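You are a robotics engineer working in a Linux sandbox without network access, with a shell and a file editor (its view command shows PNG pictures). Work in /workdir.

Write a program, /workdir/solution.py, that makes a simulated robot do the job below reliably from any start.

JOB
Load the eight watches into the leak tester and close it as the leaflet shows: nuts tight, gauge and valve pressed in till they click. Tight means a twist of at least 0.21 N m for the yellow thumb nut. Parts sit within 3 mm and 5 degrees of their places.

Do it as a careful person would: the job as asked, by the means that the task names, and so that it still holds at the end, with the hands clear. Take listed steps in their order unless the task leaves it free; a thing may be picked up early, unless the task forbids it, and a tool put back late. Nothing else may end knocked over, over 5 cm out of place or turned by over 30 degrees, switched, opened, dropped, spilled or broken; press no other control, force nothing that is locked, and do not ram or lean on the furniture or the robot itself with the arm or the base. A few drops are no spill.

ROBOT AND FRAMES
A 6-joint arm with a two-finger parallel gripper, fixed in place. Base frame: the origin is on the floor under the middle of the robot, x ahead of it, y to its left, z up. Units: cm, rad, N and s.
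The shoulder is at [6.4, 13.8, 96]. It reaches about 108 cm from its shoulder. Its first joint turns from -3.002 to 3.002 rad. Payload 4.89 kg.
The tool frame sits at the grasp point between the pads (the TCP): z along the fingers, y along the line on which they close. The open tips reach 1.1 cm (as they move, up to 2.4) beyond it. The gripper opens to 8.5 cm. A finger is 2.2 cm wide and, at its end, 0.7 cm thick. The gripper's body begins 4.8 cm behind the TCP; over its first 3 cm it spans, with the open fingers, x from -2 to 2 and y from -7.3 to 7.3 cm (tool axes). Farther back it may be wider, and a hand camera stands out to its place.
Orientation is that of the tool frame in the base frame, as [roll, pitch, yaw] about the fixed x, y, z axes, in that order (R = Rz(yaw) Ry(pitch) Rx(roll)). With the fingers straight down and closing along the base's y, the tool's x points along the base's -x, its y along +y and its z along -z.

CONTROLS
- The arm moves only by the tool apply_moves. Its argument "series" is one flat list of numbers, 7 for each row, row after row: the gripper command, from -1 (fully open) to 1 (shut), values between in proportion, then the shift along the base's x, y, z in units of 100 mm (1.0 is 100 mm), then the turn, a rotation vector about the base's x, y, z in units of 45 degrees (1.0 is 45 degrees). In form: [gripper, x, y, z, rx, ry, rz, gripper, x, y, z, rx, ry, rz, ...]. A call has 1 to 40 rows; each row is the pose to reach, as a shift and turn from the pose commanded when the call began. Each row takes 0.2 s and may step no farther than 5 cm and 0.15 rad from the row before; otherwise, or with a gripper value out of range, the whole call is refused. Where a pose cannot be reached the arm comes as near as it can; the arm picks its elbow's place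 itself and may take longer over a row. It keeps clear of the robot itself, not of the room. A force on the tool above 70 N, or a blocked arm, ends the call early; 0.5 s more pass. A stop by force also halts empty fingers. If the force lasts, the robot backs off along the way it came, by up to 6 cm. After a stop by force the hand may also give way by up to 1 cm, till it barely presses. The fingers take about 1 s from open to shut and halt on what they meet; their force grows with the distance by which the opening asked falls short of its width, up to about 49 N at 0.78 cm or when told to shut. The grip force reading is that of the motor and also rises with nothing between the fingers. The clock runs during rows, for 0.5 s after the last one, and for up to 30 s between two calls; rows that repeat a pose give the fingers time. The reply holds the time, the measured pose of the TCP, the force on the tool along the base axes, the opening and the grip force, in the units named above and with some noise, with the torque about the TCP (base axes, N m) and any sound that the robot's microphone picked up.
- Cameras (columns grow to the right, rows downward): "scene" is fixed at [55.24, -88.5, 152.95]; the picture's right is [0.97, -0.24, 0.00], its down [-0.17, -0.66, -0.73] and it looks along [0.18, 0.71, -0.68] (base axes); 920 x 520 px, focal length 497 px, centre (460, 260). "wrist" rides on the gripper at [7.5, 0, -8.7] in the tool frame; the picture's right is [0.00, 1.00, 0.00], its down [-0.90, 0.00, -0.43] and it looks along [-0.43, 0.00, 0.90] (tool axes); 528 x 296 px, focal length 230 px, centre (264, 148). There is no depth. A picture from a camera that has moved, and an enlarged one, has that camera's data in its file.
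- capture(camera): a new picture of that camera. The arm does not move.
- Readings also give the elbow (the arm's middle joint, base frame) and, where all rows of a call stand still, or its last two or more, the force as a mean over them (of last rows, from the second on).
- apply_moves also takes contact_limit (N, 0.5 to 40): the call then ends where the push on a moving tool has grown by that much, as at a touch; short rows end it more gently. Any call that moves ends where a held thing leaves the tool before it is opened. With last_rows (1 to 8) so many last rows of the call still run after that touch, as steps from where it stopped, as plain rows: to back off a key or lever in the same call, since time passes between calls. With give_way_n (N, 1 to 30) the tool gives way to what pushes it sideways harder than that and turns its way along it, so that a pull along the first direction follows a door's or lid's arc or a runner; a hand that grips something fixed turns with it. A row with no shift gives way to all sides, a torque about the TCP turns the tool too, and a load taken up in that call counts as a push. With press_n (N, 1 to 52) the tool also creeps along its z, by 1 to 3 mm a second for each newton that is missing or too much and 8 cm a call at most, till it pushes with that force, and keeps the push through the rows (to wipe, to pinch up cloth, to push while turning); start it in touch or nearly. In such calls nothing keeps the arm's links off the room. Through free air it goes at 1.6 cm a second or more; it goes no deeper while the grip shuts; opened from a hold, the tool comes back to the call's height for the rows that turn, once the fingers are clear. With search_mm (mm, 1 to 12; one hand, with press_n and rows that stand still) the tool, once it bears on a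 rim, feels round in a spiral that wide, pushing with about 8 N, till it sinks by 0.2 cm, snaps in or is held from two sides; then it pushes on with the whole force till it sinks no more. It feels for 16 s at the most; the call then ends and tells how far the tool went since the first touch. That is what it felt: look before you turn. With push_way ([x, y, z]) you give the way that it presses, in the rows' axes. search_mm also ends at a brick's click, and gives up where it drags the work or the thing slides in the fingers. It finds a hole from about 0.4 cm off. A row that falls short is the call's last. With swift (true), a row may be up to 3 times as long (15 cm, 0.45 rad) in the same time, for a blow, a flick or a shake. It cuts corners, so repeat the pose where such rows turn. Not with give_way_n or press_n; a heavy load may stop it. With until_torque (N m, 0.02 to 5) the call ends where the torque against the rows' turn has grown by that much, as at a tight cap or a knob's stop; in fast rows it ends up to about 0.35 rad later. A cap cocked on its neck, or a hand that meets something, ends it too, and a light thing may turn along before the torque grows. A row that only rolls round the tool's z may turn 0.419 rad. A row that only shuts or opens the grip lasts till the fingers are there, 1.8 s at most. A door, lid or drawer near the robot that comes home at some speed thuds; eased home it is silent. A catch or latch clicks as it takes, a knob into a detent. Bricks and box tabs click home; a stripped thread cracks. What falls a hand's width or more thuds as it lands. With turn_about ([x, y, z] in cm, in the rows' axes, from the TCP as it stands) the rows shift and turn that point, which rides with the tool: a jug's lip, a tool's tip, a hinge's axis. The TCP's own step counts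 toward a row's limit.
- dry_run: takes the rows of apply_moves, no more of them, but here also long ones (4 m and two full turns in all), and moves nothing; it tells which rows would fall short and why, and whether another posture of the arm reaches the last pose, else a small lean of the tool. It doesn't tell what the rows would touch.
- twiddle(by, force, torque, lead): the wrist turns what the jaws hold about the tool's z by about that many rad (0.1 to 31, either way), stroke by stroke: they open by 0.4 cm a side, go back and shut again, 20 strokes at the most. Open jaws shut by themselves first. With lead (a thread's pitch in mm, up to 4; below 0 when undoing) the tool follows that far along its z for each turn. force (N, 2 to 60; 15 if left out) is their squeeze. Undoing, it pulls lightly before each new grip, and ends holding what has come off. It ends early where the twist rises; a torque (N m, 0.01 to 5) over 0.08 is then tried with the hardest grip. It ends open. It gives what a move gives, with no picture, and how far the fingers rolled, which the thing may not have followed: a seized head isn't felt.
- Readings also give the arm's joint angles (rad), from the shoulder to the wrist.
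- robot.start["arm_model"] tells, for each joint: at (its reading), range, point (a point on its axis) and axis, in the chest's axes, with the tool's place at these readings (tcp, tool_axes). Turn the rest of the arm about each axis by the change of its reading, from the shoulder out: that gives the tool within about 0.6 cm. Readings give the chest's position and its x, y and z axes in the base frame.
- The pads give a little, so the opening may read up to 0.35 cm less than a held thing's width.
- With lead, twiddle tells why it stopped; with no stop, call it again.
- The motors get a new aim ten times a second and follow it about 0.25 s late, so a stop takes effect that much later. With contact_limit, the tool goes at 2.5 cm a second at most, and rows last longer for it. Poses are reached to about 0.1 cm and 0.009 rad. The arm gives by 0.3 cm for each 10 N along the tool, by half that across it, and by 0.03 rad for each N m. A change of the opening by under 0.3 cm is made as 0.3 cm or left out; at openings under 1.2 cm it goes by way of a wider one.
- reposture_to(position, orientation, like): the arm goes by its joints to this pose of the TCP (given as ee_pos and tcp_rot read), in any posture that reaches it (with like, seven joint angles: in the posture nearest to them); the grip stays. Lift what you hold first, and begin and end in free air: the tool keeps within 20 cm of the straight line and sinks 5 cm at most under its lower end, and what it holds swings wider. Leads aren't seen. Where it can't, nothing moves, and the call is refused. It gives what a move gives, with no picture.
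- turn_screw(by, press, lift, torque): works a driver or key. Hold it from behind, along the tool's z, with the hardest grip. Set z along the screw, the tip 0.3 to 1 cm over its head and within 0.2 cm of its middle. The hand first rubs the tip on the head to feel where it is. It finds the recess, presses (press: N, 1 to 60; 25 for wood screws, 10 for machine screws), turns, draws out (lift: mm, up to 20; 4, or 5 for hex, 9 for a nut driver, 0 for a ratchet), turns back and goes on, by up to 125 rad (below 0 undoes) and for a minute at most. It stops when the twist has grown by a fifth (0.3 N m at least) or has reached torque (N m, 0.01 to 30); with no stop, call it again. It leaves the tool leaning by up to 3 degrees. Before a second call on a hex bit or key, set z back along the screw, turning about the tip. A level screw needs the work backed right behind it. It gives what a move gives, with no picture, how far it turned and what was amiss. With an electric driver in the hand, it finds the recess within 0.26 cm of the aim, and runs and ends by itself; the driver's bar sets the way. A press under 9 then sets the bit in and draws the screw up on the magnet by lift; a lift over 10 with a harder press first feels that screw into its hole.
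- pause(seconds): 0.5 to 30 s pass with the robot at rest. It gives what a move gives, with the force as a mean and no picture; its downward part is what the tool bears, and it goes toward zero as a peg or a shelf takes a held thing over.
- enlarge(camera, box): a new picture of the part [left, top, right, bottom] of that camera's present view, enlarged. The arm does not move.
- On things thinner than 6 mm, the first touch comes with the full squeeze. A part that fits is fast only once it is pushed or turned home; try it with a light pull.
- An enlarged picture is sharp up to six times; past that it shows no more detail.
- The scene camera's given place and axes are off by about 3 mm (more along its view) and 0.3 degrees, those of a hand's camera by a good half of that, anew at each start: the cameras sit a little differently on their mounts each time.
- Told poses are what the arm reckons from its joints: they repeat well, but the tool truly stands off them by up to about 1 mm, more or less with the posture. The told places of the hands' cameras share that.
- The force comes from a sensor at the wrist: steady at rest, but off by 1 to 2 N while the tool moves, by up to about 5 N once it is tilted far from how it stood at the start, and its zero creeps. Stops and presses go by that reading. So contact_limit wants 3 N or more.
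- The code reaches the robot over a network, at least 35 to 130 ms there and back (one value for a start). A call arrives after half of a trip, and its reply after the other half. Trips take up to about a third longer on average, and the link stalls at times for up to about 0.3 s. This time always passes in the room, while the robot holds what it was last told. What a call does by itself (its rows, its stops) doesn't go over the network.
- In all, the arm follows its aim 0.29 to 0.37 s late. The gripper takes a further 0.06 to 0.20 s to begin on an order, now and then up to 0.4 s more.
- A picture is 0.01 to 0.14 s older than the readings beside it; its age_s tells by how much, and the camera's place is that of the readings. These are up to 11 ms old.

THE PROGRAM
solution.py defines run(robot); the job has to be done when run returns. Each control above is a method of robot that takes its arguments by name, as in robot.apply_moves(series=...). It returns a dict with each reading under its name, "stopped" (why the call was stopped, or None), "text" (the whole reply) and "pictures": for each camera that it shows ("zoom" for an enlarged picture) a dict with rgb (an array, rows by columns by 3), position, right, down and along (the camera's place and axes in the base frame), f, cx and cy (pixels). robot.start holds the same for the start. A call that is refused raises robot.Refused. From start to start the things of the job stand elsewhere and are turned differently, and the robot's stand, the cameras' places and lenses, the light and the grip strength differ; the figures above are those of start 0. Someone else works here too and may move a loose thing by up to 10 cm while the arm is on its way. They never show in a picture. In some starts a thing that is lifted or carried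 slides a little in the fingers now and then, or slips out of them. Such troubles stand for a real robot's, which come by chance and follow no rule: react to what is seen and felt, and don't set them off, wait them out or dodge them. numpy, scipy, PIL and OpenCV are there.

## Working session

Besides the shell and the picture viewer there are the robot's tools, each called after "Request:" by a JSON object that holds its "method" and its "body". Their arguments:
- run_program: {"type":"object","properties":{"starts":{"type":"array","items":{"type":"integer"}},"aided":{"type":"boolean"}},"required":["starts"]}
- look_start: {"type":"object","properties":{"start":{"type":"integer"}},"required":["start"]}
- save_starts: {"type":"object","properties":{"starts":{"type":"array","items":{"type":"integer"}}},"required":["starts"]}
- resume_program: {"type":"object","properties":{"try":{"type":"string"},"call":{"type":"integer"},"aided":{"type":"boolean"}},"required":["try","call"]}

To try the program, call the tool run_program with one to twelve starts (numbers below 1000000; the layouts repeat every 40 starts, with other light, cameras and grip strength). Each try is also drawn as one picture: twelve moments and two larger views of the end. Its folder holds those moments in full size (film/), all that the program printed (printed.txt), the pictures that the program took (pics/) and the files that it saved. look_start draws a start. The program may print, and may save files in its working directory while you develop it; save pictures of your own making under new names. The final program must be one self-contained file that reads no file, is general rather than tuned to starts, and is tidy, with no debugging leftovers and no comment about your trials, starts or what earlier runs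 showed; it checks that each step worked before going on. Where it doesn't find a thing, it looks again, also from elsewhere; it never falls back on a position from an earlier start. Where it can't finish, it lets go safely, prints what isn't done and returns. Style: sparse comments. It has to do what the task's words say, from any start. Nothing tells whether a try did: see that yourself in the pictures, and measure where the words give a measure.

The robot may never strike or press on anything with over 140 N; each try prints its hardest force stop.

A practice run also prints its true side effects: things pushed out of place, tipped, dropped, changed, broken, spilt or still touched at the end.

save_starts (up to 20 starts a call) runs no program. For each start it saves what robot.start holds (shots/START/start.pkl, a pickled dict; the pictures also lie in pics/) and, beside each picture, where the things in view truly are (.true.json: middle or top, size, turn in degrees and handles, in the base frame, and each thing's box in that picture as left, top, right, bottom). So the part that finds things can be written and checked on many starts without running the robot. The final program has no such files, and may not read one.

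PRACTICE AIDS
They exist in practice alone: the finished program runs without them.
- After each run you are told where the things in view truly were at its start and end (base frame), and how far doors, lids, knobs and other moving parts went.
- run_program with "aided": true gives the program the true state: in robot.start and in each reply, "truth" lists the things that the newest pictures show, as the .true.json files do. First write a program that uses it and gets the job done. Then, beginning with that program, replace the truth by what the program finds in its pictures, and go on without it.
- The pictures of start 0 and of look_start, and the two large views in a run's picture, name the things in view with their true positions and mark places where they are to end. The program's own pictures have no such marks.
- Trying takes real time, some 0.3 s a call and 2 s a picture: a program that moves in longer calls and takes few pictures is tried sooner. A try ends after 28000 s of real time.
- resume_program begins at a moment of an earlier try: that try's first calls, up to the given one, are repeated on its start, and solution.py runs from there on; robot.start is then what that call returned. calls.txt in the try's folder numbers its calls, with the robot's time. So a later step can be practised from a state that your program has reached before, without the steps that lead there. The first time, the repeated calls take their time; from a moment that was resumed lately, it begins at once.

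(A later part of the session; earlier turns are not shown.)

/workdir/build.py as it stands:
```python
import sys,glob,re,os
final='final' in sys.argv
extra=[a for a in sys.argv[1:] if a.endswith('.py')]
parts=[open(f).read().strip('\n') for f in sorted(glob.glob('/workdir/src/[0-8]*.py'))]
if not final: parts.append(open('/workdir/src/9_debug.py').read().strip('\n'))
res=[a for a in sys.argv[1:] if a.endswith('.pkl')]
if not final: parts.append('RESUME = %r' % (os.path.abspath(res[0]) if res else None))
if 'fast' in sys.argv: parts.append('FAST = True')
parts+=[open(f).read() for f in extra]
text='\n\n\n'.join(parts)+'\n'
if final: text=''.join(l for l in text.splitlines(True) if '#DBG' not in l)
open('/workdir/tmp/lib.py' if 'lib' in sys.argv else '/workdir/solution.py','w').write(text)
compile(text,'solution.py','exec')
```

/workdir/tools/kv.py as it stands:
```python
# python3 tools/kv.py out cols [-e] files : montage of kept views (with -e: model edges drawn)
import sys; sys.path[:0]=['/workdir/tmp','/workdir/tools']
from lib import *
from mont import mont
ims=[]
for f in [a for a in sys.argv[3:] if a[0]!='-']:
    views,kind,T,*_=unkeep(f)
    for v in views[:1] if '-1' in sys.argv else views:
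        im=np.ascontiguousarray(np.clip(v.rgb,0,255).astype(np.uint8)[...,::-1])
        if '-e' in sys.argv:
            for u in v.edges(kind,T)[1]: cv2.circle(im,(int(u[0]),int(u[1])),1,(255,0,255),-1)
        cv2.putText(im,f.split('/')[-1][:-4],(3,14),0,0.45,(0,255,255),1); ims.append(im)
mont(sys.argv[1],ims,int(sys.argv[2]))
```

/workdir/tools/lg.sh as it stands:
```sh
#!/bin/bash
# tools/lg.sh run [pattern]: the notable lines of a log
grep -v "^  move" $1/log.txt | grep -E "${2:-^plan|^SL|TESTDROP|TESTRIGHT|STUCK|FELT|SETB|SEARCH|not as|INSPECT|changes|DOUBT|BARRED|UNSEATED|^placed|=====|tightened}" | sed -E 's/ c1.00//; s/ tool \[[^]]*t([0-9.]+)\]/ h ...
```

Request:
{"method": "run_program", "body": {"starts": [41,57,59,48]}}

```text
start 41: the program ran to its end; ended at 1718 s after 579 calls; force stops 0; side effects: none; picture: runs/020_start41/film.png
truly, at the start (base frame, cm): red sealing ring middle [91.2, 28.4, 75.5], turned 10.0 degrees; clear pressure barrel middle [98.4, 8.4, 77.5], turned -96.0 degrees; blue pressure lid middle [94.8, -52.0, 75.7], turned -83.0 degrees; carousel disc middle [70.6, 28.4, 74.8], turned 8.0 degrees; orange spacer middle [82.6, 4.5, 74.6], turned -83.0 degrees; sealed grey watch middle [72.7, -29.8, 74.5], turned -94.0 degrees; sealed grey watch middle [68.3, -39.1, 74.5], turned -115.0 degrees; sealed grey watch middle [65.0, -56.8, 74.5], turned 76.0 degrees; sealed grey watch middle [66.5, -47.5, 74.5], turned 91.0 degrees; carousel disc middle [71.2, 9.0, 74.8], turned 158.0 degrees; orange spacer middle [68.8, -6.4, 74.6], turned 84.0 degrees; sealed grey watch middle [77.2, -57.1, 74.5], turned 155.0 degrees; sealed grey watch middle [74.4, -36.6, 74.5], turned -88.0 degrees; sealed grey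 watch middle [75.9, -68.8, 74.5], turned -70.0 degrees; sealed grey watch middle [77.4, -49.9, 74.5], turned -71.0 degrees; yellow thumb nut middle [75.8, -42.9, 74.9], turned -61.0 degrees
truly, at the end (base frame, cm): red sealing ring middle [85.9, -13.4, 75.8], turned -30.0 degrees; clear pressure barrel middle [86.0, -13.5, 79.6], turned -142.0 degrees; blue pressure lid middle [87.6, -13.6, 84.3], turned -90.0 degrees; carousel disc middle [86.0, -13.5, 77.6], turned 0.0 degrees; sealed grey watch middle [86.1, -9.6, 77.7], turned 90.0 degrees; carousel disc middle [86.0, -13.5, 80.4], turned -179.0 degrees; yellow thumb nut middle [81.4, -21.5, 84.8], turned -14.0 degrees; yellow thumb nut middle [95.2, -13.5, 84.8], turned -85.0 degrees; yellow thumb nut middle [81.4, -5.5, 84.8], turned -63.0 degrees; pressure gauge middle [86.0, -13.6, 86.9], turned -177.0 degrees; red relief valve middle [76.2, -22.0, 77.9], turned 163.0 degrees; fitting holder middle [67.5, -19.5, 74.9], turned -90.0 degrees; leaflet middle [121.5, -13.5, 87.3], turned -90.0 degrees

start 57: the program ran to its end; ended at 1727 s after 673 calls; force stops 0; side effects: none; picture: runs/020_start57/film.png
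truly, at the start (base frame, cm): red sealing ring middle [80.8, 28.9, 75.5], turned 7.0 degrees; clear pressure barrel middle [89.9, 8.4, 77.5], turned -104.0 degrees; blue pressure lid middle [86.5, -39.4, 75.7], turned 5.0 degrees; carousel disc middle [62.8, 29.5, 74.8], turned -83.0 degrees; orange spacer middle [57.5, -9.7, 74.6], turned 115.0 degrees; sealed grey watch middle [54.2, -28.8, 74.5], turned 14.0 degrees; sealed grey watch middle [60.5, -36.9, 74.5], turned -81.0 degrees; sealed grey watch middle [54.8, -39.5, 74.5], turned -84.0 degrees; sealed grey watch middle [62.0, -56.9, 74.5], turned -24.0 degrees; carousel disc middle [63.4, 8.8, 74.8], turned -87.0 degrees; orange spacer middle [62.8, -11.2, 74.6], turned 26.0 degrees; sealed grey watch middle [71.5, -29.8, 74.5], turned -33.0 degrees; sealed grey watch middle [82.7, -65.4, 74.5], turned -161.0 degrees; sealed grey watch middle [63.2, -43.1, 74.5], turned -97.0 degrees; sealed grey watch middle [70.6, -53.4, 74.5], turned -121.0 degrees; yellow thumb nut middle [70.3, -67.9, 74.9], turned 81.0 degrees
truly, at the end (base frame, cm): red sealing ring middle [76.0, -13.4, 75.8], turned -24.0 degrees; clear pressure barrel middle [76.0, -13.5, 79.6], turned -114.0 degrees; blue pressure lid middle [75.2, -12.1, 84.3], turned 30.0 degrees; carousel disc middle [76.0, -13.6, 80.4], turned -90.0 degrees; sealed grey watch middle [76.0, -17.4, 80.5], turned -91.0 degrees; carousel disc middle [76.1, -13.6, 77.6], turned -90.0 degrees; sealed grey watch middle [76.1, -17.4, 77.8], turned -90.0 degrees; yellow thumb nut middle [71.4, -21.5, 84.8], turned 78.0 degrees; yellow thumb nut middle [85.2, -13.5, 84.8], turned -160.0 degrees; yellow thumb nut middle [71.4, -5.5, 84.8], turned 108.0 degrees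; pressure gauge middle [76.0, -13.4, 86.9], turned 12.0 degrees; red relief valve middle [66.2, -22.0, 77.9], turned 164.0 degrees; fitting holder middle [57.5, -19.5, 74.9], turned -90.0 degrees; leaflet middle [110.9, -14.1, 87.3], turned -90.0 degrees

start 59: the program ran to its end; ended at 1571 s after 564 calls; force stops 0; side effects: none; picture: runs/020_start59/film.png
truly, at the start (base frame, cm): red sealing ring middle [89.1, -17.3, 75.5], turned -55.0 degrees; clear pressure barrel middle [75.0, -39.3, 77.5], turned 63.0 degrees; blue pressure lid middle [41.9, -70.5, 75.7], turned 104.0 degrees; carousel disc middle [72.6, -6.4, 74.8], turned -120.0 degrees; orange spacer middle [43.6, -27.0, 74.6], turned -73.0 degrees; sealed grey watch middle [22.2, -52.8, 74.5], turned -130.0 degrees; sealed grey watch middle [26.7, -58.7, 74.5], turned -48.0 degrees; sealed grey watch middle [19.0, -72.7, 74.5], turned 159.0 degrees; sealed grey watch middle [1.8, -67.3, 74.5], turned 118.0 degrees; carousel disc middle [60.8, -20.0, 74.8], turned -158.0 degrees; orange spacer middle [47.0, -23.5, 74.6], turned -120.0 degrees; sealed grey watch middle [33.0, -46.7, 74.5], turned -138.0 degrees; sealed grey watch middle [15.8, -65.8, 74.5], turned -131.0 degrees; sealed grey watch middle [32.2, -55.4, 74.5], turned 111.0 degrees; sealed grey watch middle [20.2, -61.3, 74.5], turned -156.0 degrees; yellow thumb nut middle [7.7, -71.7, 74.9], turned 8.0 degrees
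truly, at the end (base frame, cm): red sealing ring middle [54.9, -45.6, 75.8], turned -86.0 degrees; clear pressure barrel middle [54.8, -45.6, 79.6], turned 34.0 degrees; blue pressure lid middle [53.3, -45.9, 84.3], turned 105.0 degrees; carousel disc middle [54.8, -45.6, 77.6], turned -135.0 degrees; carousel disc middle [54.8, -45.5, 80.4], turned -135.0 degrees; yellow thumb nut middle [61.3, -52.1, 84.8], turned 22.0 degrees; yellow thumb nut middle [57.2, -36.7, 84.8], turned -118.0 degrees; yellow thumb nut middle [45.9, -48.0, 84.8], turned 105.0 degrees; pressure gauge middle [54.8, -45.5, 86.9], turned 58.0 degrees; red relief valve middle [41.9, -44.7, 77.9], turned 123.0 degrees; fitting holder middle [37.5, -36.8, 74.9], turned -135.0 degrees; leaflet middle [76.2, -70.7, 87.3], turned -135.0 degrees

start 48: the program ran to its end; ended at 1504 s after 542 calls; force stops 0; side effects: none; picture: runs/020_start48/film.png
truly, at the start (base frame, cm): red sealing ring middle [89.5, 31.3, 75.5], turned -6.0 degrees; clear pressure barrel middle [89.4, 7.1, 77.5], turned 55.0 degrees; blue pressure lid middle [86.6, -40.9, 75.7], turned 69.0 degrees; carousel disc middle [68.5, 32.5, 74.8], turned -100.0 degrees; orange spacer middle [62.8, -9.9, 74.6], turned 170.0 degrees; sealed grey watch middle [62.0, -35.0, 74.5], turned -67.0 degrees; sealed grey watch middle [65.8, -43.3, 74.5], turned -27.0 degrees; sealed grey watch middle [59.6, -43.6, 74.5], turned -171.0 degrees; sealed grey watch middle [61.1, -51.6, 74.5], turned -87.0 degrees; carousel disc middle [66.3, 11.3, 74.8], turned -58.0 degrees; orange spacer middle [63.7, -5.2, 74.6], turned 66.0 degrees; sealed grey watch middle [69.2, -34.3, 74.5], turned -93.0 degrees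; sealed grey watch middle [66.8, -55.3, 74.5], turned -11.0 degrees; sealed grey watch middle [86.9, -60.1, 74.5], turned 37.0 degrees; sealed grey watch middle [69.3, -49.3, 74.5], turned -97.0 degrees; yellow thumb nut middle [61.2, -57.6, 74.9], turned 6.0 degrees
truly, at the end (base frame, cm): red sealing ring middle [81.0, -13.4, 75.8], turned -36.0 degrees; clear pressure barrel middle [81.0, -13.5, 79.6], turned 39.0 degrees; blue pressure lid middle [80.2, -12.1, 84.3], turned 30.0 degrees; carousel disc middle [81.0, -13.5, 77.6], turned -90.0 degrees; carousel disc middle [81.1, -13.5, 80.4], turned -90.0 degrees; yellow thumb nut middle [76.4, -5.5, 84.8], turned 23.0 degrees; yellow thumb nut middle [76.4, -21.5, 84.8], turned 29.0 degrees; yellow thumb nut middle [90.2, -13.5, 84.8], turned -84.0 degrees; pressure gauge middle [80.9, -13.5, 87.0], turned 177.0 degrees; red relief valve middle [71.2, -22.0, 77.9], turned -129.0 degrees; fitting holder middle [62.5, -19.5, 74.9], turned -90.0 degrees; leaflet middle [113.8, -15.7, 87.3], turned -91.0 degrees
```

```bash
cd /workdir; ls runs/020_start41 | grep -v "^k\|^c[0-9]"; for s in 41 57 59 48; do echo "#### $s"; tools/lg.sh runs/020_start$s '^SL|STUCK|FELT|SETB|not as|INSPECT|DOUBT|BARRED|UNSEATED|RELAY|tightened|SLID' | cut -c1-130; done; awk '/===== nuts/{f=1} f' runs/020_start41/log.txt | grep -E "^twiddle|snap|^lowered|^placed" | cut -c1-260
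```

```text
calls.txt
film
film.png
log.txt
pics
printed.txt
solution.py
#### 41
in hand ring[86.07 -13.51 77.77 y-30.0 t0.8] s0.64 c0.78 n92 same 0.56 of 0.88 change [-0.03 -0.03 -0.09 y-0.0 t0.8] SLID
SLIPPED ring [86.04 -13.52 77.92 y-30.0 t0.0] 86.9 0.0 36.1 
INSPECT [ 86.  -13.5  77.4] 2 ring[86.00 -13.47 75.57 y0.0 t0.3] s0.78 n387 TRUTH []
in hand watch[82.18 -13.49 78.82 y179.8 t0.8] s0.91 n85 same 0.21 of 0.99 change [-0.00 -0.00 -0.62 y-0.1 t0.4] SLID
in hand watch[90.01 -13.49 82.00 y0.1 t0.6] s0.92 n85 same 0.14 of 1.00 change [-0.00 0.00 -0.24 y-0.0 t0.6] SLID
plan watch[74.40 -36.67 74.05 y91.9 t0.1] s0.74 n100 RELAY hand179.9 cost 0.53 0.8 to0.0
plan watch[75.98 -68.91 74.05 y111.8 t0.0] s0.70 n100 RELAY hand154.2 cost 1.25 0.8 to0.0
in hand lid[86.12 -13.53 85.46 y-7.3 t1.0] s0.87 n234 same 0.16 of 0.91 change [0.07 -0.00 -0.29 y-7.4 t0.9] SLID
FELT -0.055396453829786196 [0.07 -0.14 -0.06 y0.5 t1.0]
in hand nut[95.26 -13.56 86.66 y53.0 t0.3] s0.96 n95 same 0.07 of 0.97 change [0.01 -0.01 -0.29 y1.8 t0.3] SLID
tightened True nut[95.21 -13.54 83.88 y69.8 t0.4] s0.95 n105 [-0.03 0.02 -0.08 y18.5 t0.4]
tightened True nut[81.43 -5.57 83.90 y60.0 t0.1] s0.95 n105 [-0.03 -0.00 -0.05 y8.7 t0.1]
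tightened True nut[81.43 -21.49 83.92 y110.1 t0.2] s0.98 n102 [-0.01 0.01 -0.03 y7.3 t0.2]
tightened True nut[95.24 -13.52 83.95 y69.6 t0.2] s0.97 n102 [0.00 0.01 -0.01 y18.2 t0.2]
tightened True nut[81.45 -5.56 83.93 y39.6 t0.1] s0.94 n105 [-0.02 -0.01 -0.03 y-11.8 t0.1]
tightened True nut[81.46 -21.49 83.93 y139.9 t0.1] s0.92 n105 [-0.01 -0.03 -0.02 y37.1 t0.1]
plan valve[85.79 -31.35 74.73 y103.3 t83.6] s0.72 n120 RELAY hand174.3 cost 0.67 0.8 to82.8
INSPECT [81.7 -5.4 88. ] 1 valve[80.39 -4.83 88.53 y117.8 t151.2] s0.12 c0.00 n254 TRUTH []
INSPECT [ 82.3 -19.8  87.9] 1 valve[80.70 -21.00 87.65 y173.0 t170.6] s0.18 c0.00 n201 TRUTH []
INSPECT [82.3 -7.  88.1] 1 valve[81.62 -5.95 85.13 y-0.4 t32.6] s0.12 c0.05 n276 TRUTH []
INSPECT [ 71.6 -31.9  76.1] 1 valve[72.44 -33.81 74.67 y9.8 t82.3] s0.83 n327 TRUTH []
#### 57
plan watch[82.75 -65.60 74.01 y19.2 t0.1] s0.69 n89 RELAY hand145.5 cost 1.80 0.8 to0.0
plan nut[70.35 -67.97 74.02 y29.3 t0.1] s0.98 n103 RELAY hand171.3 cost 0.55 0.8 to0.0
tightened False nut[85.20 -13.51 83.91 y96.8 t0.2] s0.93 n102 [0.02 0.09 -0.00 y45.5 t0.2]
tightened True nut[85.22 -13.56 83.84 y45.9 t0.4] s0.84 n105 [-0.01 0.04 -0.07 y-5.3 t0.4]
tightened True nut[71.46 -5.58 83.92 y51.3 t0.2] s1.00 n102 [-0.01 0.01 0.01 y-0.0 t0.2]
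tightened True nut[71.43 -21.50 83.93 y78.6 t0.2] s0.89 n100 [0.00 0.01 0.02 y27.3 t0.2]
tightened True nut[85.22 -13.54 83.92 y97.2 t0.2] s0.94 n102 [0.01 0.04 0.01 y45.9 t0.2]
tightened True nut[71.47 -5.59 83.89 y56.3 t0.2] s0.90 n103 [-0.01 0.00 -0.02 y5.0 t0.2]
tightened True nut[71.46 -21.51 83.93 y26.3 t0.5] s0.86 n102 [0.01 -0.02 0.02 y-25.0 t0.5]
not as planned valve[60.03 -30.34 74.74 y-17.8 t84.7] s0.58 n123 False
INSPECT [ 91.7 -18.7  76.2] 1 gauge[89.32 -19.18 76.24 y179.3 t91.4] s0.54 n295 TRUTH []
INSPECT [88.6 26.9 76.1] 1 gauge[87.61 28.06 77.97 y2.9 t162.5] s0.21 n267 TRUTH []
INSPECT [72.9 26.2 76. ] 1 gauge[74.34 27.26 77.30 y-159.6 t175.9] s0.18 n273 TRUTH []
INSPECT [ 91.6 -18.9  76.1] 1 gauge[89.35 -19.15 76.22 y178.8 t91.4] s0.52 n220 TRUTH []
INSPECT [88.7 29.1 76.2] 1 gauge[86.98 28.98 77.29 y120.4 t178.4] s0.22 n269 TRUTH []
INSPECT [ 92.1 -20.2  76. ] 1 gauge[89.31 -19.16 76.25 y179.3 t91.0] s0.66 n293 TRUTH []
plan gauge[89.31 -19.16 76.25 y179.3 t91.0] s0.66 n293 RELAY hand174.3 cost 0.46 0.8 to47.8
#### 59
BARRED stopped in row 5: the force on the tool changed by as much as was asked; the commanded pose now lies on the row's line, as 
BARRED stopped in row 5: the force on the tool changed by as much as was asked; the commanded pose now lies on the row's line, as 
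BARRED stopped in row 5: the force on the tool changed by as much as was asked; the commanded pose now lies on the row's line, as 
BARRED on the way
tightened True nut[61.31 -52.08 83.90 y73.7 t0.3] s0.96 n100 [0.00 -0.01 0.00 y15.9 t0.3]
tightened True nut[57.19 -36.69 83.91 y37.7 t0.2] s0.96 n103 [-0.00 -0.01 0.01 y5.6 t0.2]
tightened True nut[45.92 -47.96 83.93 y60.0 t0.1] s0.93 n105 [-0.01 -0.02 0.03 y2.2 t0.1]
tightened True nut[61.35 -52.07 83.93 y73.7 t0.1] s0.96 n105 [0.02 -0.04 0.03 y15.9 t0.1]
tightened True nut[57.19 -36.69 83.91 y36.0 t0.2] s0.95 n103 [-0.00 -0.01 0.00 y3.9 t0.2]
tightened True nut[45.94 -47.96 83.93 y53.3 t0.0] s0.99 n100 [-0.00 -0.04 0.03 y-4.5 t0.0]
not as planned gauge[39.70 -30.81 74.00 y-0.0 t0.1] s0.46 c0.83 n125 False
plan gauge[42.62 -31.00 74.18 y141.4 t47.6] s0.40 c0.76 n122 RELAY hand161.5 cost 3.11 0.8 to47.8
not as planned gauge[42.62 -31.00 74.18 y141.4 t47.6] s0.40 c0.76 n122 False
DOUBT gauge[40.68 -29.19 73.99 y-0.0 t0.0] s0.55 c0.90 n116
INSPECT [ 40.7 -29.2  75.8] 1 gauge[40.94 -29.65 77.60 y119.4 t179.9] s0.79 n274 TRUTH []
plan gauge[40.94 -29.65 77.60 y119.4 t179.9] s0.79 n274 RELAY hand145.6 cost 1.64 0.8 to90.0
INSPECT [ 50.2 -23.4  76.1] 1 gauge[48.45 -24.75 76.25 y-49.5 t91.2] s0.77 n293 TRUTH []
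STUCK gauge 0.9811282991455101
in hand gauge[54.82 -45.61 87.32 y-89.9 t0.7] s0.77 n53 same 0.71 of 0.83 change [0.08 0.01 -0.03 y0.0 t0.7] SLID
#### 48
plan watch[86.84 -60.15 73.99 y37.3 t0.0] s0.89 n100 RELAY hand154.2 cost 1.44 0.8 to0.0
plan watch[61.95 -34.92 73.97 y112.7 t0.1] s0.74 n100 RELAY hand179.9 cost 2.79 0.8 to0.0
plan watch[61.02 -51.56 73.97 y93.6 t0.0] s0.68 n100 RELAY hand180.0 cost 0.65 0.8 to0.0
in hand lid[80.87 -13.49 85.61 y7.6 t1.2] s0.93 n170 same 0.17 of 0.83 change [-0.03 -0.02 -0.07 y7.4 t1.3] SLID
plan nut[68.63 -68.21 73.99 y9.3 t0.0] s1.00 n100 RELAY hand171.4 cost 0.55 0.8 to0.0
tightened True nut[90.17 -13.54 83.84 y70.4 t0.2] s0.96 n105 [-0.02 -0.05 -0.05 y19.0 t0.2]
tightened True nut[76.40 -5.55 83.89 y3.6 t0.2] s0.93 n102 [0.03 -0.05 0.01 y-22.1 t0.2]
tightened True nut[76.37 -21.47 83.92 y31.4 t0.1] s0.93 n103 [0.02 -0.02 0.03 y5.7 t0.1]
tightened True nut[90.19 -13.50 83.91 y70.2 t0.0] s0.95 n102 [0.02 -0.04 0.03 y18.8 t0.0]
tightened True nut[76.39 -5.55 83.90 y22.7 t0.2] s0.91 n105 [0.03 -0.04 0.01 y-3.0 t0.2]
tightened True nut[76.39 -21.46 83.88 y28.8 t0.0] s0.90 n103 [0.04 -0.02 -0.01 y3.1 t0.0]
lowered [0.00 0.01 -0.02 y0.1 t0.1] [-0.3, 1.5, 0.4]
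twiddle [95.21, -13.47, 87.67] 15.01 None fingers rolled: 15.01 | strokes: 6
twiddle [95.1, -13.52, 87.53] 12.566 None fingers rolled: 12.566 | strokes: 5
twiddle [95.35, -13.47, 87.5] 5.428 None fingers rolled: 5.428 | strokes: 3
placed nut[95.21 -13.52 84.00 y63.4 t0.4] s0.94 c1.00 n105 [-0.02 0.03 -0.05 y12.0 t0.4]
lowered [-0.02 -0.02 -0.02 y-0.2 t0.1] [-0.2, 1.1, 0.6]
twiddle [81.41, -5.54, 87.57] 15.01 None fingers rolled: 15.01 | strokes: 6
twiddle [81.47, -5.53, 87.4] 15.708 None fingers rolled: 15.708 | strokes: 6
twiddle [81.45, -5.55, 87.39] 2.269 None fingers rolled: 2.269 | strokes: 3
placed nut[81.41 -5.57 83.99 y69.3 t0.4] s0.94 c1.00 n105 [-0.05 0.02 -0.07 y17.9 t0.4]
lowered [-0.01 0.01 -0.02 y-0.1 t0.2] [-0.1, 1.3, 0.5]
twiddle [81.44, -21.48, 87.46] 15.184 None fingers rolled: 15.184 | strokes: 6
twiddle [81.45, -21.49, 87.17] 15.708 None fingers rolled: 15.708 | strokes: 6
twiddle [81.43, -21.49, 87.09] 2.112 None fingers rolled: 2.112 | strokes: 2
placed nut[81.41 -21.49 84.05 y113.1 t0.2] s0.94 c1.00 n105 [-0.01 0.03 -0.00 y10.4 t0.2]
twiddle [95.24, -13.51, 86.94] 4.643 the twist at the wrist rose to the torque asked for fingers rolled: 4.643 | strokes: 4
twiddle [81.44, -5.53, 86.87] 4.695 the twist at the wrist rose to the torque asked for fingers rolled: 4.695 | strokes: 4
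twiddle [81.46, -21.5, 86.89] 4.363 the twist at the wrist rose to the torque asked for fingers rolled: 4.363 | strokes: 4
twiddle [95.25, -13.51, 86.79] 0.0 the twist at the wrist rose to the torque asked for fingers rolled: 0.0 | strokes: 2
twiddle [81.49, -5.55, 86.87] 0.122 the twist at the wrist rose to the torque asked for fingers rolled: 0.122 | strokes: 2
twiddle [81.43, -21.47, 86.86] 0.105 the twist at the wrist rose to the torque asked for fingers rolled: 0.105 | strokes: 2
lowered [0.06 0.05 0.02 y0.0 t0.2] [0.2, 0.0, 0.7]
lowered [0.01 0.00 0.55 y-0.2 t0.1] [-1.2, -1.7, -4.9]
  move 16 {'press_n': 30.0, 'push_way': [0.0, 0.0, -1.0]} [ 74.86 -21.33  80.88] [74.95, -21.37, 79.32] [-4.7, -0.7, 29.5] 1.96 None heard: snap
placed valve[76.27 -22.04 76.05 y-135.1 t0.1] s0.97 c1.00 n89 [-0.00 0.05 -0.01 y0.0 t0.1]
lowered [0.01 -0.05 0.09 y0.0 t0.2] [-0.3, -0.6, 1.5]
  move 16 {'press_n': 30.0, 'push_way': [0.0, 0.0, -1.0]} [ 86.1  -13.53  89.42] [86.09, -13.59, 89.3] [-6.5, 0.2, 30.3] 4.4 None heard: snap
placed gauge[86.03 -13.60 85.17 y14.9 t0.1] s0.91 c1.00 n121 [-0.04 -0.07 0.01 y0.0 t0.1]
```

View /workdir/runs/020_start41/film.png

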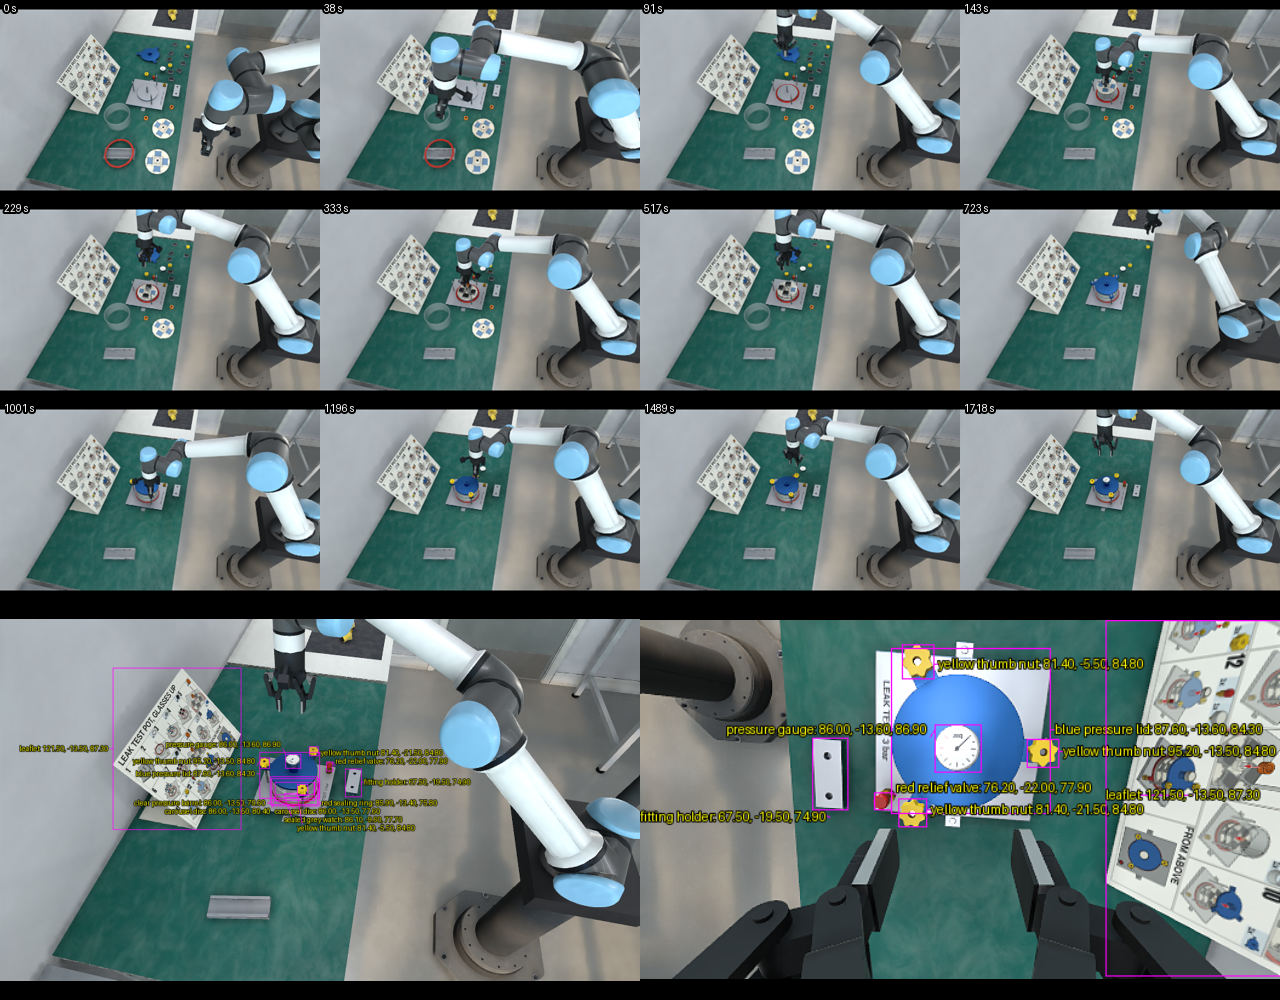

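```bash
cd /workdir && for s in 57 59; do echo "## $s"; grep -E "^   (gauge|valve|block)" runs/020_start$s/log.txt; grep -E "forget (gauge|valve)|^=====|^plan (gauge|valve)|^close (gauge|valve)|BARRED|thud" runs/020_start$s/log.txt | cut -c1-150 | grep -v "===== \(ring\|lower\|upper\)"; done; grep -B12 -m1 "^BARRED" runs/020_start59/log.txt | cut -c1-170; grep -B8 -m1 "tightened False" runs/020_start57/log.txt | cut -c1-250
```

```text
## 57
   block[57.49 -19.59 74.02 y-0.1 t0.0] s1.00 c1.00 n84 r1.29 
   gauge[98.76 -33.47 74.24 y0.3 t47.3] s0.53 c1.00 n40 r0.71 
   valve[59.98 -31.02 74.56 y-8.1 t80.1] s0.43 c1.00 n114 r0.66 
===== barrel call 298 time 515.4 cpu 29
===== lid call 318 time 552.0 cpu 31
forget gauge[98.76 -33.47 74.24 y0.3 t47.3] s0.53 c1.00 n40
===== nuts call 344 time 583.5 cpu 33
===== valve call 472 time 1330.4 cpu 42
plan valve[60.07 -30.07 74.76 y-21.6 t83.1] s0.58 c1.00 n123 final tool [63.80 -31.64 76.77 y157.2 t134.2] cost 1.60 0.8 goal [66.23 -22.03 76.01 y-15
plan valve[60.01 -30.37 74.66 y-17.7 t84.5] s0.65 c1.00 n122 final tool [63.86 -31.63 76.60 y161.9 t134.2] cost 1.62 0.8 goal [66.23 -22.03 76.01 y-30
close valve[60.04 -30.38 74.52 y-18.9 t82.9] s0.82 c1.00 n122 was [59.95 -30.51 74.66 y-15.4 t85.7]
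close valve[60.05 -30.37 74.56 y-18.9 t82.8] s0.85 c1.00 n122 was [60.04 -30.38 74.52 y-18.9 t82.9]
===== gauge call 496 time 1371.1 cpu 43
forget gauge[89.87 -19.44 74.37 y12.0 t50.0] s0.42 c1.00 n138
plan gauge[89.31 -19.16 76.25 y179.3 t91.0] s0.66 c1.00 n293 RELAY tool [92.19 -19.24 77.54 y178.3 t174.3] cost 0.46 0.8 goal [82.65 -31.96 74.29 y-1.
close gauge[89.27 -19.15 76.31 y178.6 t91.4] s0.63 c1.00 n86 was [89.31 -19.16 76.25 y179.3 t91.0]
plan gauge[82.78 -32.05 74.33 y-1.8 t47.6] s0.64 c1.00 n140 final tool [85.01 -32.12 77.58 y178.2 t168.5] cost 1.28 0.8 goal [76.06 -13.55 85.11 y-15.
close gauge[82.79 -32.01 74.28 y-1.7 t47.5] s0.78 c1.00 n138 was [82.78 -32.05 74.33 y-1.8 t47.6]
close gauge[82.78 -32.02 74.30 y-1.8 t47.6] s0.90 c1.00 n138 was [82.79 -32.01 74.28 y-1.7 t47.5]
## 59
   block[37.45 -36.69 74.01 y-45.0 t0.0] s1.00 c1.00 n84 r1.28 
   gauge[47.30 -33.52 74.00 y0.0 t0.0] s0.68 c1.00 n121 r0.98 
   valve[27.18 -44.05 74.60 y-157.6 t82.8] s0.68 c1.00 n114 r0.91 
forget gauge[82.13 -48.82 74.27 y-66.1 t48.6] s0.42 c1.00 n57
BARRED stopped in row 5: the force on the tool changed by as much as was asked; the commanded pose now lies on the row's line, as far along as the too
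BARRED stopped in row 5: the force on the tool changed by as much as was asked; the commanded pose now lies on the row's line, as far along as the too
BARRED stopped in row 5: the force on the tool changed by as much as was asked; the commanded pose now lies on the row's line, as far along as the too
forget gauge[47.30 -33.52 74.00 y0.0 t0.0] s0.68 c1.00 n121
BARRED on the way
forget gauge[42.92 -30.55 74.13 y156.0 t46.4] s0.40 c0.75 n123
===== barrel call 312 time 556.9 cpu 31
===== lid call 332 time 593.9 cpu 33
===== nuts call 358 time 625.2 cpu 35
===== valve call 463 time 1379.9 cpu 41
plan valve[27.17 -44.10 74.59 y-159.1 t82.3] s0.68 c1.00 n114 final tool [23.40 -45.54 76.64 y20.9 t134.2] cost 1.60 0.8 goal [41.86 -44.64 76.00 y-60
forget gauge[39.39 -31.16 74.23 y46.5 t49.0] s0.47 c0.77 n120
close valve[27.19 -44.08 74.63 y-157.8 t82.8] s0.84 c1.00 n122 was [27.17 -44.10 74.59 y-159.1 t82.3]
close valve[27.19 -44.09 74.70 y-157.7 t82.8] s0.84 c1.00 n122 was [27.19 -44.08 74.63 y-157.8 t82.8]
===== gauge call 485 time 1422.0 cpu 43
plan gauge[39.70 -30.81 74.00 y-0.0 t0.1] s0.46 c0.83 n125 final tool [39.71 -30.81 78.20 y120.0 t179.9] cost 0.40 0.8 goal [54.80 -45.56 85.10 y-0.0 
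forget gauge[39.70 -30.81 74.00 y-0.0 t0.1] s0.46 c0.83 n125
plan gauge[42.62 -31.00 74.18 y141.4 t47.6] s0.40 c0.76 n122 RELAY tool [41.35 -29.38 77.76 y152.2 t161.5] cost 3.11 0.8 goal [51.23 -24.57 74.28 y126
plan gauge[40.69 -29.07 74.00 y0.0 t0.0] s0.55 c0.90 n116 final tool [40.69 -29.07 78.20 y120.0 t180.0] cost 0.41 0.8 goal [54.80 -45.56 85.10 y-0.0 t
close gauge[40.66 -29.22 73.99 y0.2 t0.2] s0.34 c1.00 n119 was [40.68 -29.19 73.99 y-0.0 t0.0]
forget gauge[40.68 -29.19 73.99 y-0.0 t0.0] s0.55 c0.90 n116
plan gauge[40.94 -29.65 77.60 y119.4 t179.9] s0.79 c1.00 n274 RELAY tool [41.11 -29.11 76.64 y72.5 t145.6] cost 1.64 0.8 goal [48.65 -25.23 76.19 y132
close gauge[40.99 -29.65 77.63 y119.4 t179.7] s0.84 c1.00 n87 was [40.94 -29.65 77.60 y119.4 t179.9]
plan gauge[48.45 -24.75 76.25 y-49.5 t91.2] s0.77 c1.00 n293 final tool [51.13 -22.33 77.18 y-137.9 t134.2] cost 1.79 0.8 goal [54.80 -45.56 85.10 y-9
close gauge[48.45 -24.79 76.32 y-49.7 t91.3] s0.89 c1.00 n62 was [48.45 -24.75 76.25 y-49.5 t91.2]
placed watch[57.49 -48.26 80.05 y-44.8 t0.5] s0.96 c1.00 n100 [-0.13 0.03 0.02 y0.5 t0.5]
  move 17 {} [ 52.23 -48.66 106.01] [52.22, -48.69, 106.0] [0.0, 0.4, 0.5] 4.68 None 

===== upper spacer call 263 time 473.6 cpu 26

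plan spacer[43.61 -26.91 74.00 y0.0 t0.0] s0.96 c1.00 n84 final tool [43.61 -26.91 76.65 y120.0 t180.0] cost 0.41 0.8 goal [54.80 -45.56 81.20 y-0.0 t0.0]
  move 14 {} [ 43.61 -26.91  89.73] [43.63, -26.91, 89.7] [0.2, 0.0, 0.8] 4.68 None 
  move 3 {} [ 43.62 -26.91  89.72] [43.63, -26.91, 89.7] [0.2, -0.2, 0.7] 4.0 None 
  move 4 {'contact_limit': 6.0} [ 43.61 -26.91  80.15] [43.53, -26.88, 80.15] [-0.5, 0.6, 1.3] 4.0 None 
close spacer[43.64 -26.95 74.01 y0.2 t0.1] s1.00 c1.00 n87 was [43.61 -26.91 74.00 y0.0 t0.0]
  move 1 {} [ 43.64 -26.96  79.66] [43.65, -26.95, 79.61] [-0.4, 0.1, 1.1] 4.0 None 
  move 7 {'contact_limit': 5.0} [ 43.64 -26.96  76.66] [43.59, -26.9, 78.27] [-0.4, 0.6, 2.2] 4.0 stopped in row 5: the force on the tool changed by as much as was aske 
BARRED stopped in row 5: the force on the tool changed by as much as was asked; the commanded pose now lies on the row's line, as far along as the tool got 1.607030876572
  move 17 {} [ 76.39 -17.53 105.99] [76.38, -17.53, 106.01] [-1.1, -1.2, 0.1] 3.9 None 
  move 3 {} [ 76.39 -17.53 106.  ] [76.38, -17.53, 106.0] [-1.2, -0.9, 0.2] 4.19 None 
  move 13 {} [ 85.26 -13.57  90.32] [85.25, -13.58, 90.31] [-1.0, -0.5, 0.6] 4.19 None 
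  move 7 {'contact_limit': 5.0} [ 85.26 -13.57  87.52] [85.22, -13.57, 87.53] [-1.0, -0.4, 0.8] 4.19 None 
twiddle [85.26, -13.5, 87.27] 17.0 None fingers rolled: 17.0 | strokes: 7
twiddle [85.26, -13.5, 86.98] 16.93 None fingers rolled: 16.93 | strokes: 6
  move 3 {} [ 85.26 -13.5   86.98] [85.26, -13.5, 86.98] [-1.0, -0.5, 0.2] 3.9 None 
  move 3 {} [ 85.26 -13.5   89.76] [85.23, -13.48, 89.74] [-1.2, -0.4, -0.2] 3.9 None 
tightened False nut[85.20 -13.51 83.91 y96.8 t0.2] s0.93 c1.00 n102 [0.02 0.09 -0.00 y45.5 t0.2]
```

```bash
cd /workdir && python3 build.py lib; awk '/===== nuts/{f=1} f' runs/020_start57/log.txt | grep -E "^twiddle|^lowered|^placed|^plan" | cut -c1-170 | head -16; grep -nE "^plan|^forget|^=====" runs/020_start59/log.txt | cut -c1-100 | sed -n 1,40p | grep -n -E "spacer|gauge|===" ; ls runs/020_start59/k*spacer* | xargs -n1 basename | tr '\n' ' '; python3 tools/kv.py tmp/a.png 3 -1 $(ls runs/020_start59/k*wide_spacer* | head -5) $(ls runs/020_start59/k*close_spacer* | sed -n 2p) $(ls runs/020_start59/k*scout* | sed -n '1p;4p') runs/020_start59/k*wide_ring*
```

```text
plan nut[55.71 -64.60 74.03 y27.2 t0.1] s0.86 c1.00 n99 final tool [55.71 -64.59 76.94 y130.1 t179.9] cost 0.41 0.8 goal [85.26 -13.57 84.67 y51.3 t0.0]
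lowered [0.05 0.05 0.02 y0.2 t0.3] [-0.7, 0.6, 1.6]
twiddle [85.21, -13.48, 87.6] 2.967 the twist at the wrist rose to the torque asked for fingers rolled: 2.967 | strokes: 4
placed nut[85.26 -13.53 84.60 y44.6 t0.2] s0.93 c1.00 n102 [0.04 0.02 0.59 y-6.7 t0.2]
plan nut[56.41 -53.69 74.03 y31.5 t0.1] s0.79 c1.00 n95 final tool [56.41 -53.69 76.95 y134.3 t179.9] cost 0.41 0.8 goal [71.47 -5.57 84.67 y51.3 t0.0]
lowered [0.02 0.01 0.01 y-0.1 t0.2] [-0.8, -0.5, 1.1]
twiddle [71.47, -5.51, 87.35] 17.0 None fingers rolled: 17.0 | strokes: 7
twiddle [71.45, -5.59, 87.04] 16.005 None fingers rolled: 16.005 | strokes: 6
placed nut[71.43 -5.59 83.95 y54.8 t0.4] s0.93 c1.00 n105 [-0.05 0.03 -0.05 y3.5 t0.4]
plan nut[70.35 -67.97 74.02 y29.3 t0.1] s0.98 c1.00 n103 RELAY tool [70.25 -67.86 76.67 y132.2 t171.3] cost 0.55 0.8 goal [64.00 -62.00 74.01 y29.3 t0.0]
lowered [0.03 0.01 0.03 y-0.1 t0.2] [-0.5, 0.1, 0.9]
plan nut[64.00 -62.00 74.01 y29.3 t0.0] s0.00 c0.00 n0 final tool [64.00 -62.00 76.93 y132.2 t180.0] cost 0.41 0.8 goal [71.44 -21.51 84.67 y51.3 t0.0]
lowered [0.04 -0.02 0.02 y0.3 t0.2] [-0.6, -0.2, 0.7]
twiddle [71.47, -21.43, 87.47] 15.359 None fingers rolled: 15.359 | strokes: 6
twiddle [71.37, -21.49, 87.19] 15.533 None fingers rolled: 15.533 | strokes: 6
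twiddle [71.48, -21.45, 87.23] 2.112 None fingers rolled: 2.112 | strokes: 2
2:18:forget gauge[82.13 -48.82 74.27 y-66.1 t48.6] s0.42 c1.00 n57
3:45:===== ring call 31 time 55.0 cpu 8
5:68:===== lower disc call 50 time 93.5 cpu 9
7:90:===== lower watches call 72 time 131.3 cpu 11
12:179:===== lower spacer call 147 time 269.4 cpu 16
13:181:plan spacer[47.02 -23.43 74.00 y-0.0 t0.0] s1.00 c1.00 n87 final tool [47.02 -23.43 76.65 y60.0 
14:201:===== upper disc call 165 time 300.3 cpu 18
16:223:===== upper watches call 187 time 332.5 cpu 20
21:313:===== upper spacer call 263 time 473.6 cpu 26
22:315:plan spacer[43.61 -26.91 74.00 y0.0 t0.0] s0.96 c1.00 n84 final tool [43.61 -26.91 76.65 y120.0 
23:326:plan spacer[43.64 -26.95 74.01 y0.2 t0.1] s0.96 c1.00 n84 final tool [43.64 -26.96 76.66 y150.2 
24:337:plan spacer[43.63 -26.94 74.01 y0.8 t0.1] s0.96 c1.00 n84 final tool [43.64 -26.94 76.66 y90.8 t
25:348:plan spacer[43.66 -26.96 74.01 y-0.6 t0.2] s0.96 c1.00 n84 final tool [43.67 -26.97 76.66 y179.4
26:351:forget gauge[47.30 -33.52 74.00 y0.0 t0.0] s0.68 c1.00 n121
27:354:plan spacer[43.66 -26.96 74.01 y-0.6 t0.2] s0.96 c1.00 n84 final tool [43.67 -26.97 76.66 y59.4 
28:358:forget gauge[42.92 -30.55 74.13 y156.0 t46.4] s0.40 c0.75 n123
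29:376:===== barrel call 312 time 556.9 cpu 31
31:401:===== lid call 332 time 593.9 cpu 33
33:423:===== nuts call 358 time 625.2 cpu 35
37:536:===== valve call 463 time 1379.9 cpu 41
39:541:forget gauge[39.39 -31.16 74.23 y46.5 t49.0] s0.47 c0.77 n120
40:563:===== gauge call 485 time 1422.0 cpu 43
k038_wide_spacer.pkl k039_close_spacer.pkl k040_grip_spacer.pkl k041_hand_spacer.pkl k042_placed_spacer.pkl k069_wide_spacer.pkl k070_close_spacer.pkl k071_wide_spacer.pkl k072_close_spacer.pkl k073_wide_spacer.pkl k074_close_spacer.pkl k075_wide_spacer.pkl k076_wide_spacer.pkl k077_close_spacer.pkl k078_grip_spacer.pkl k079_hand_spacer.pkl k080_placed_spacer.pkl 
```

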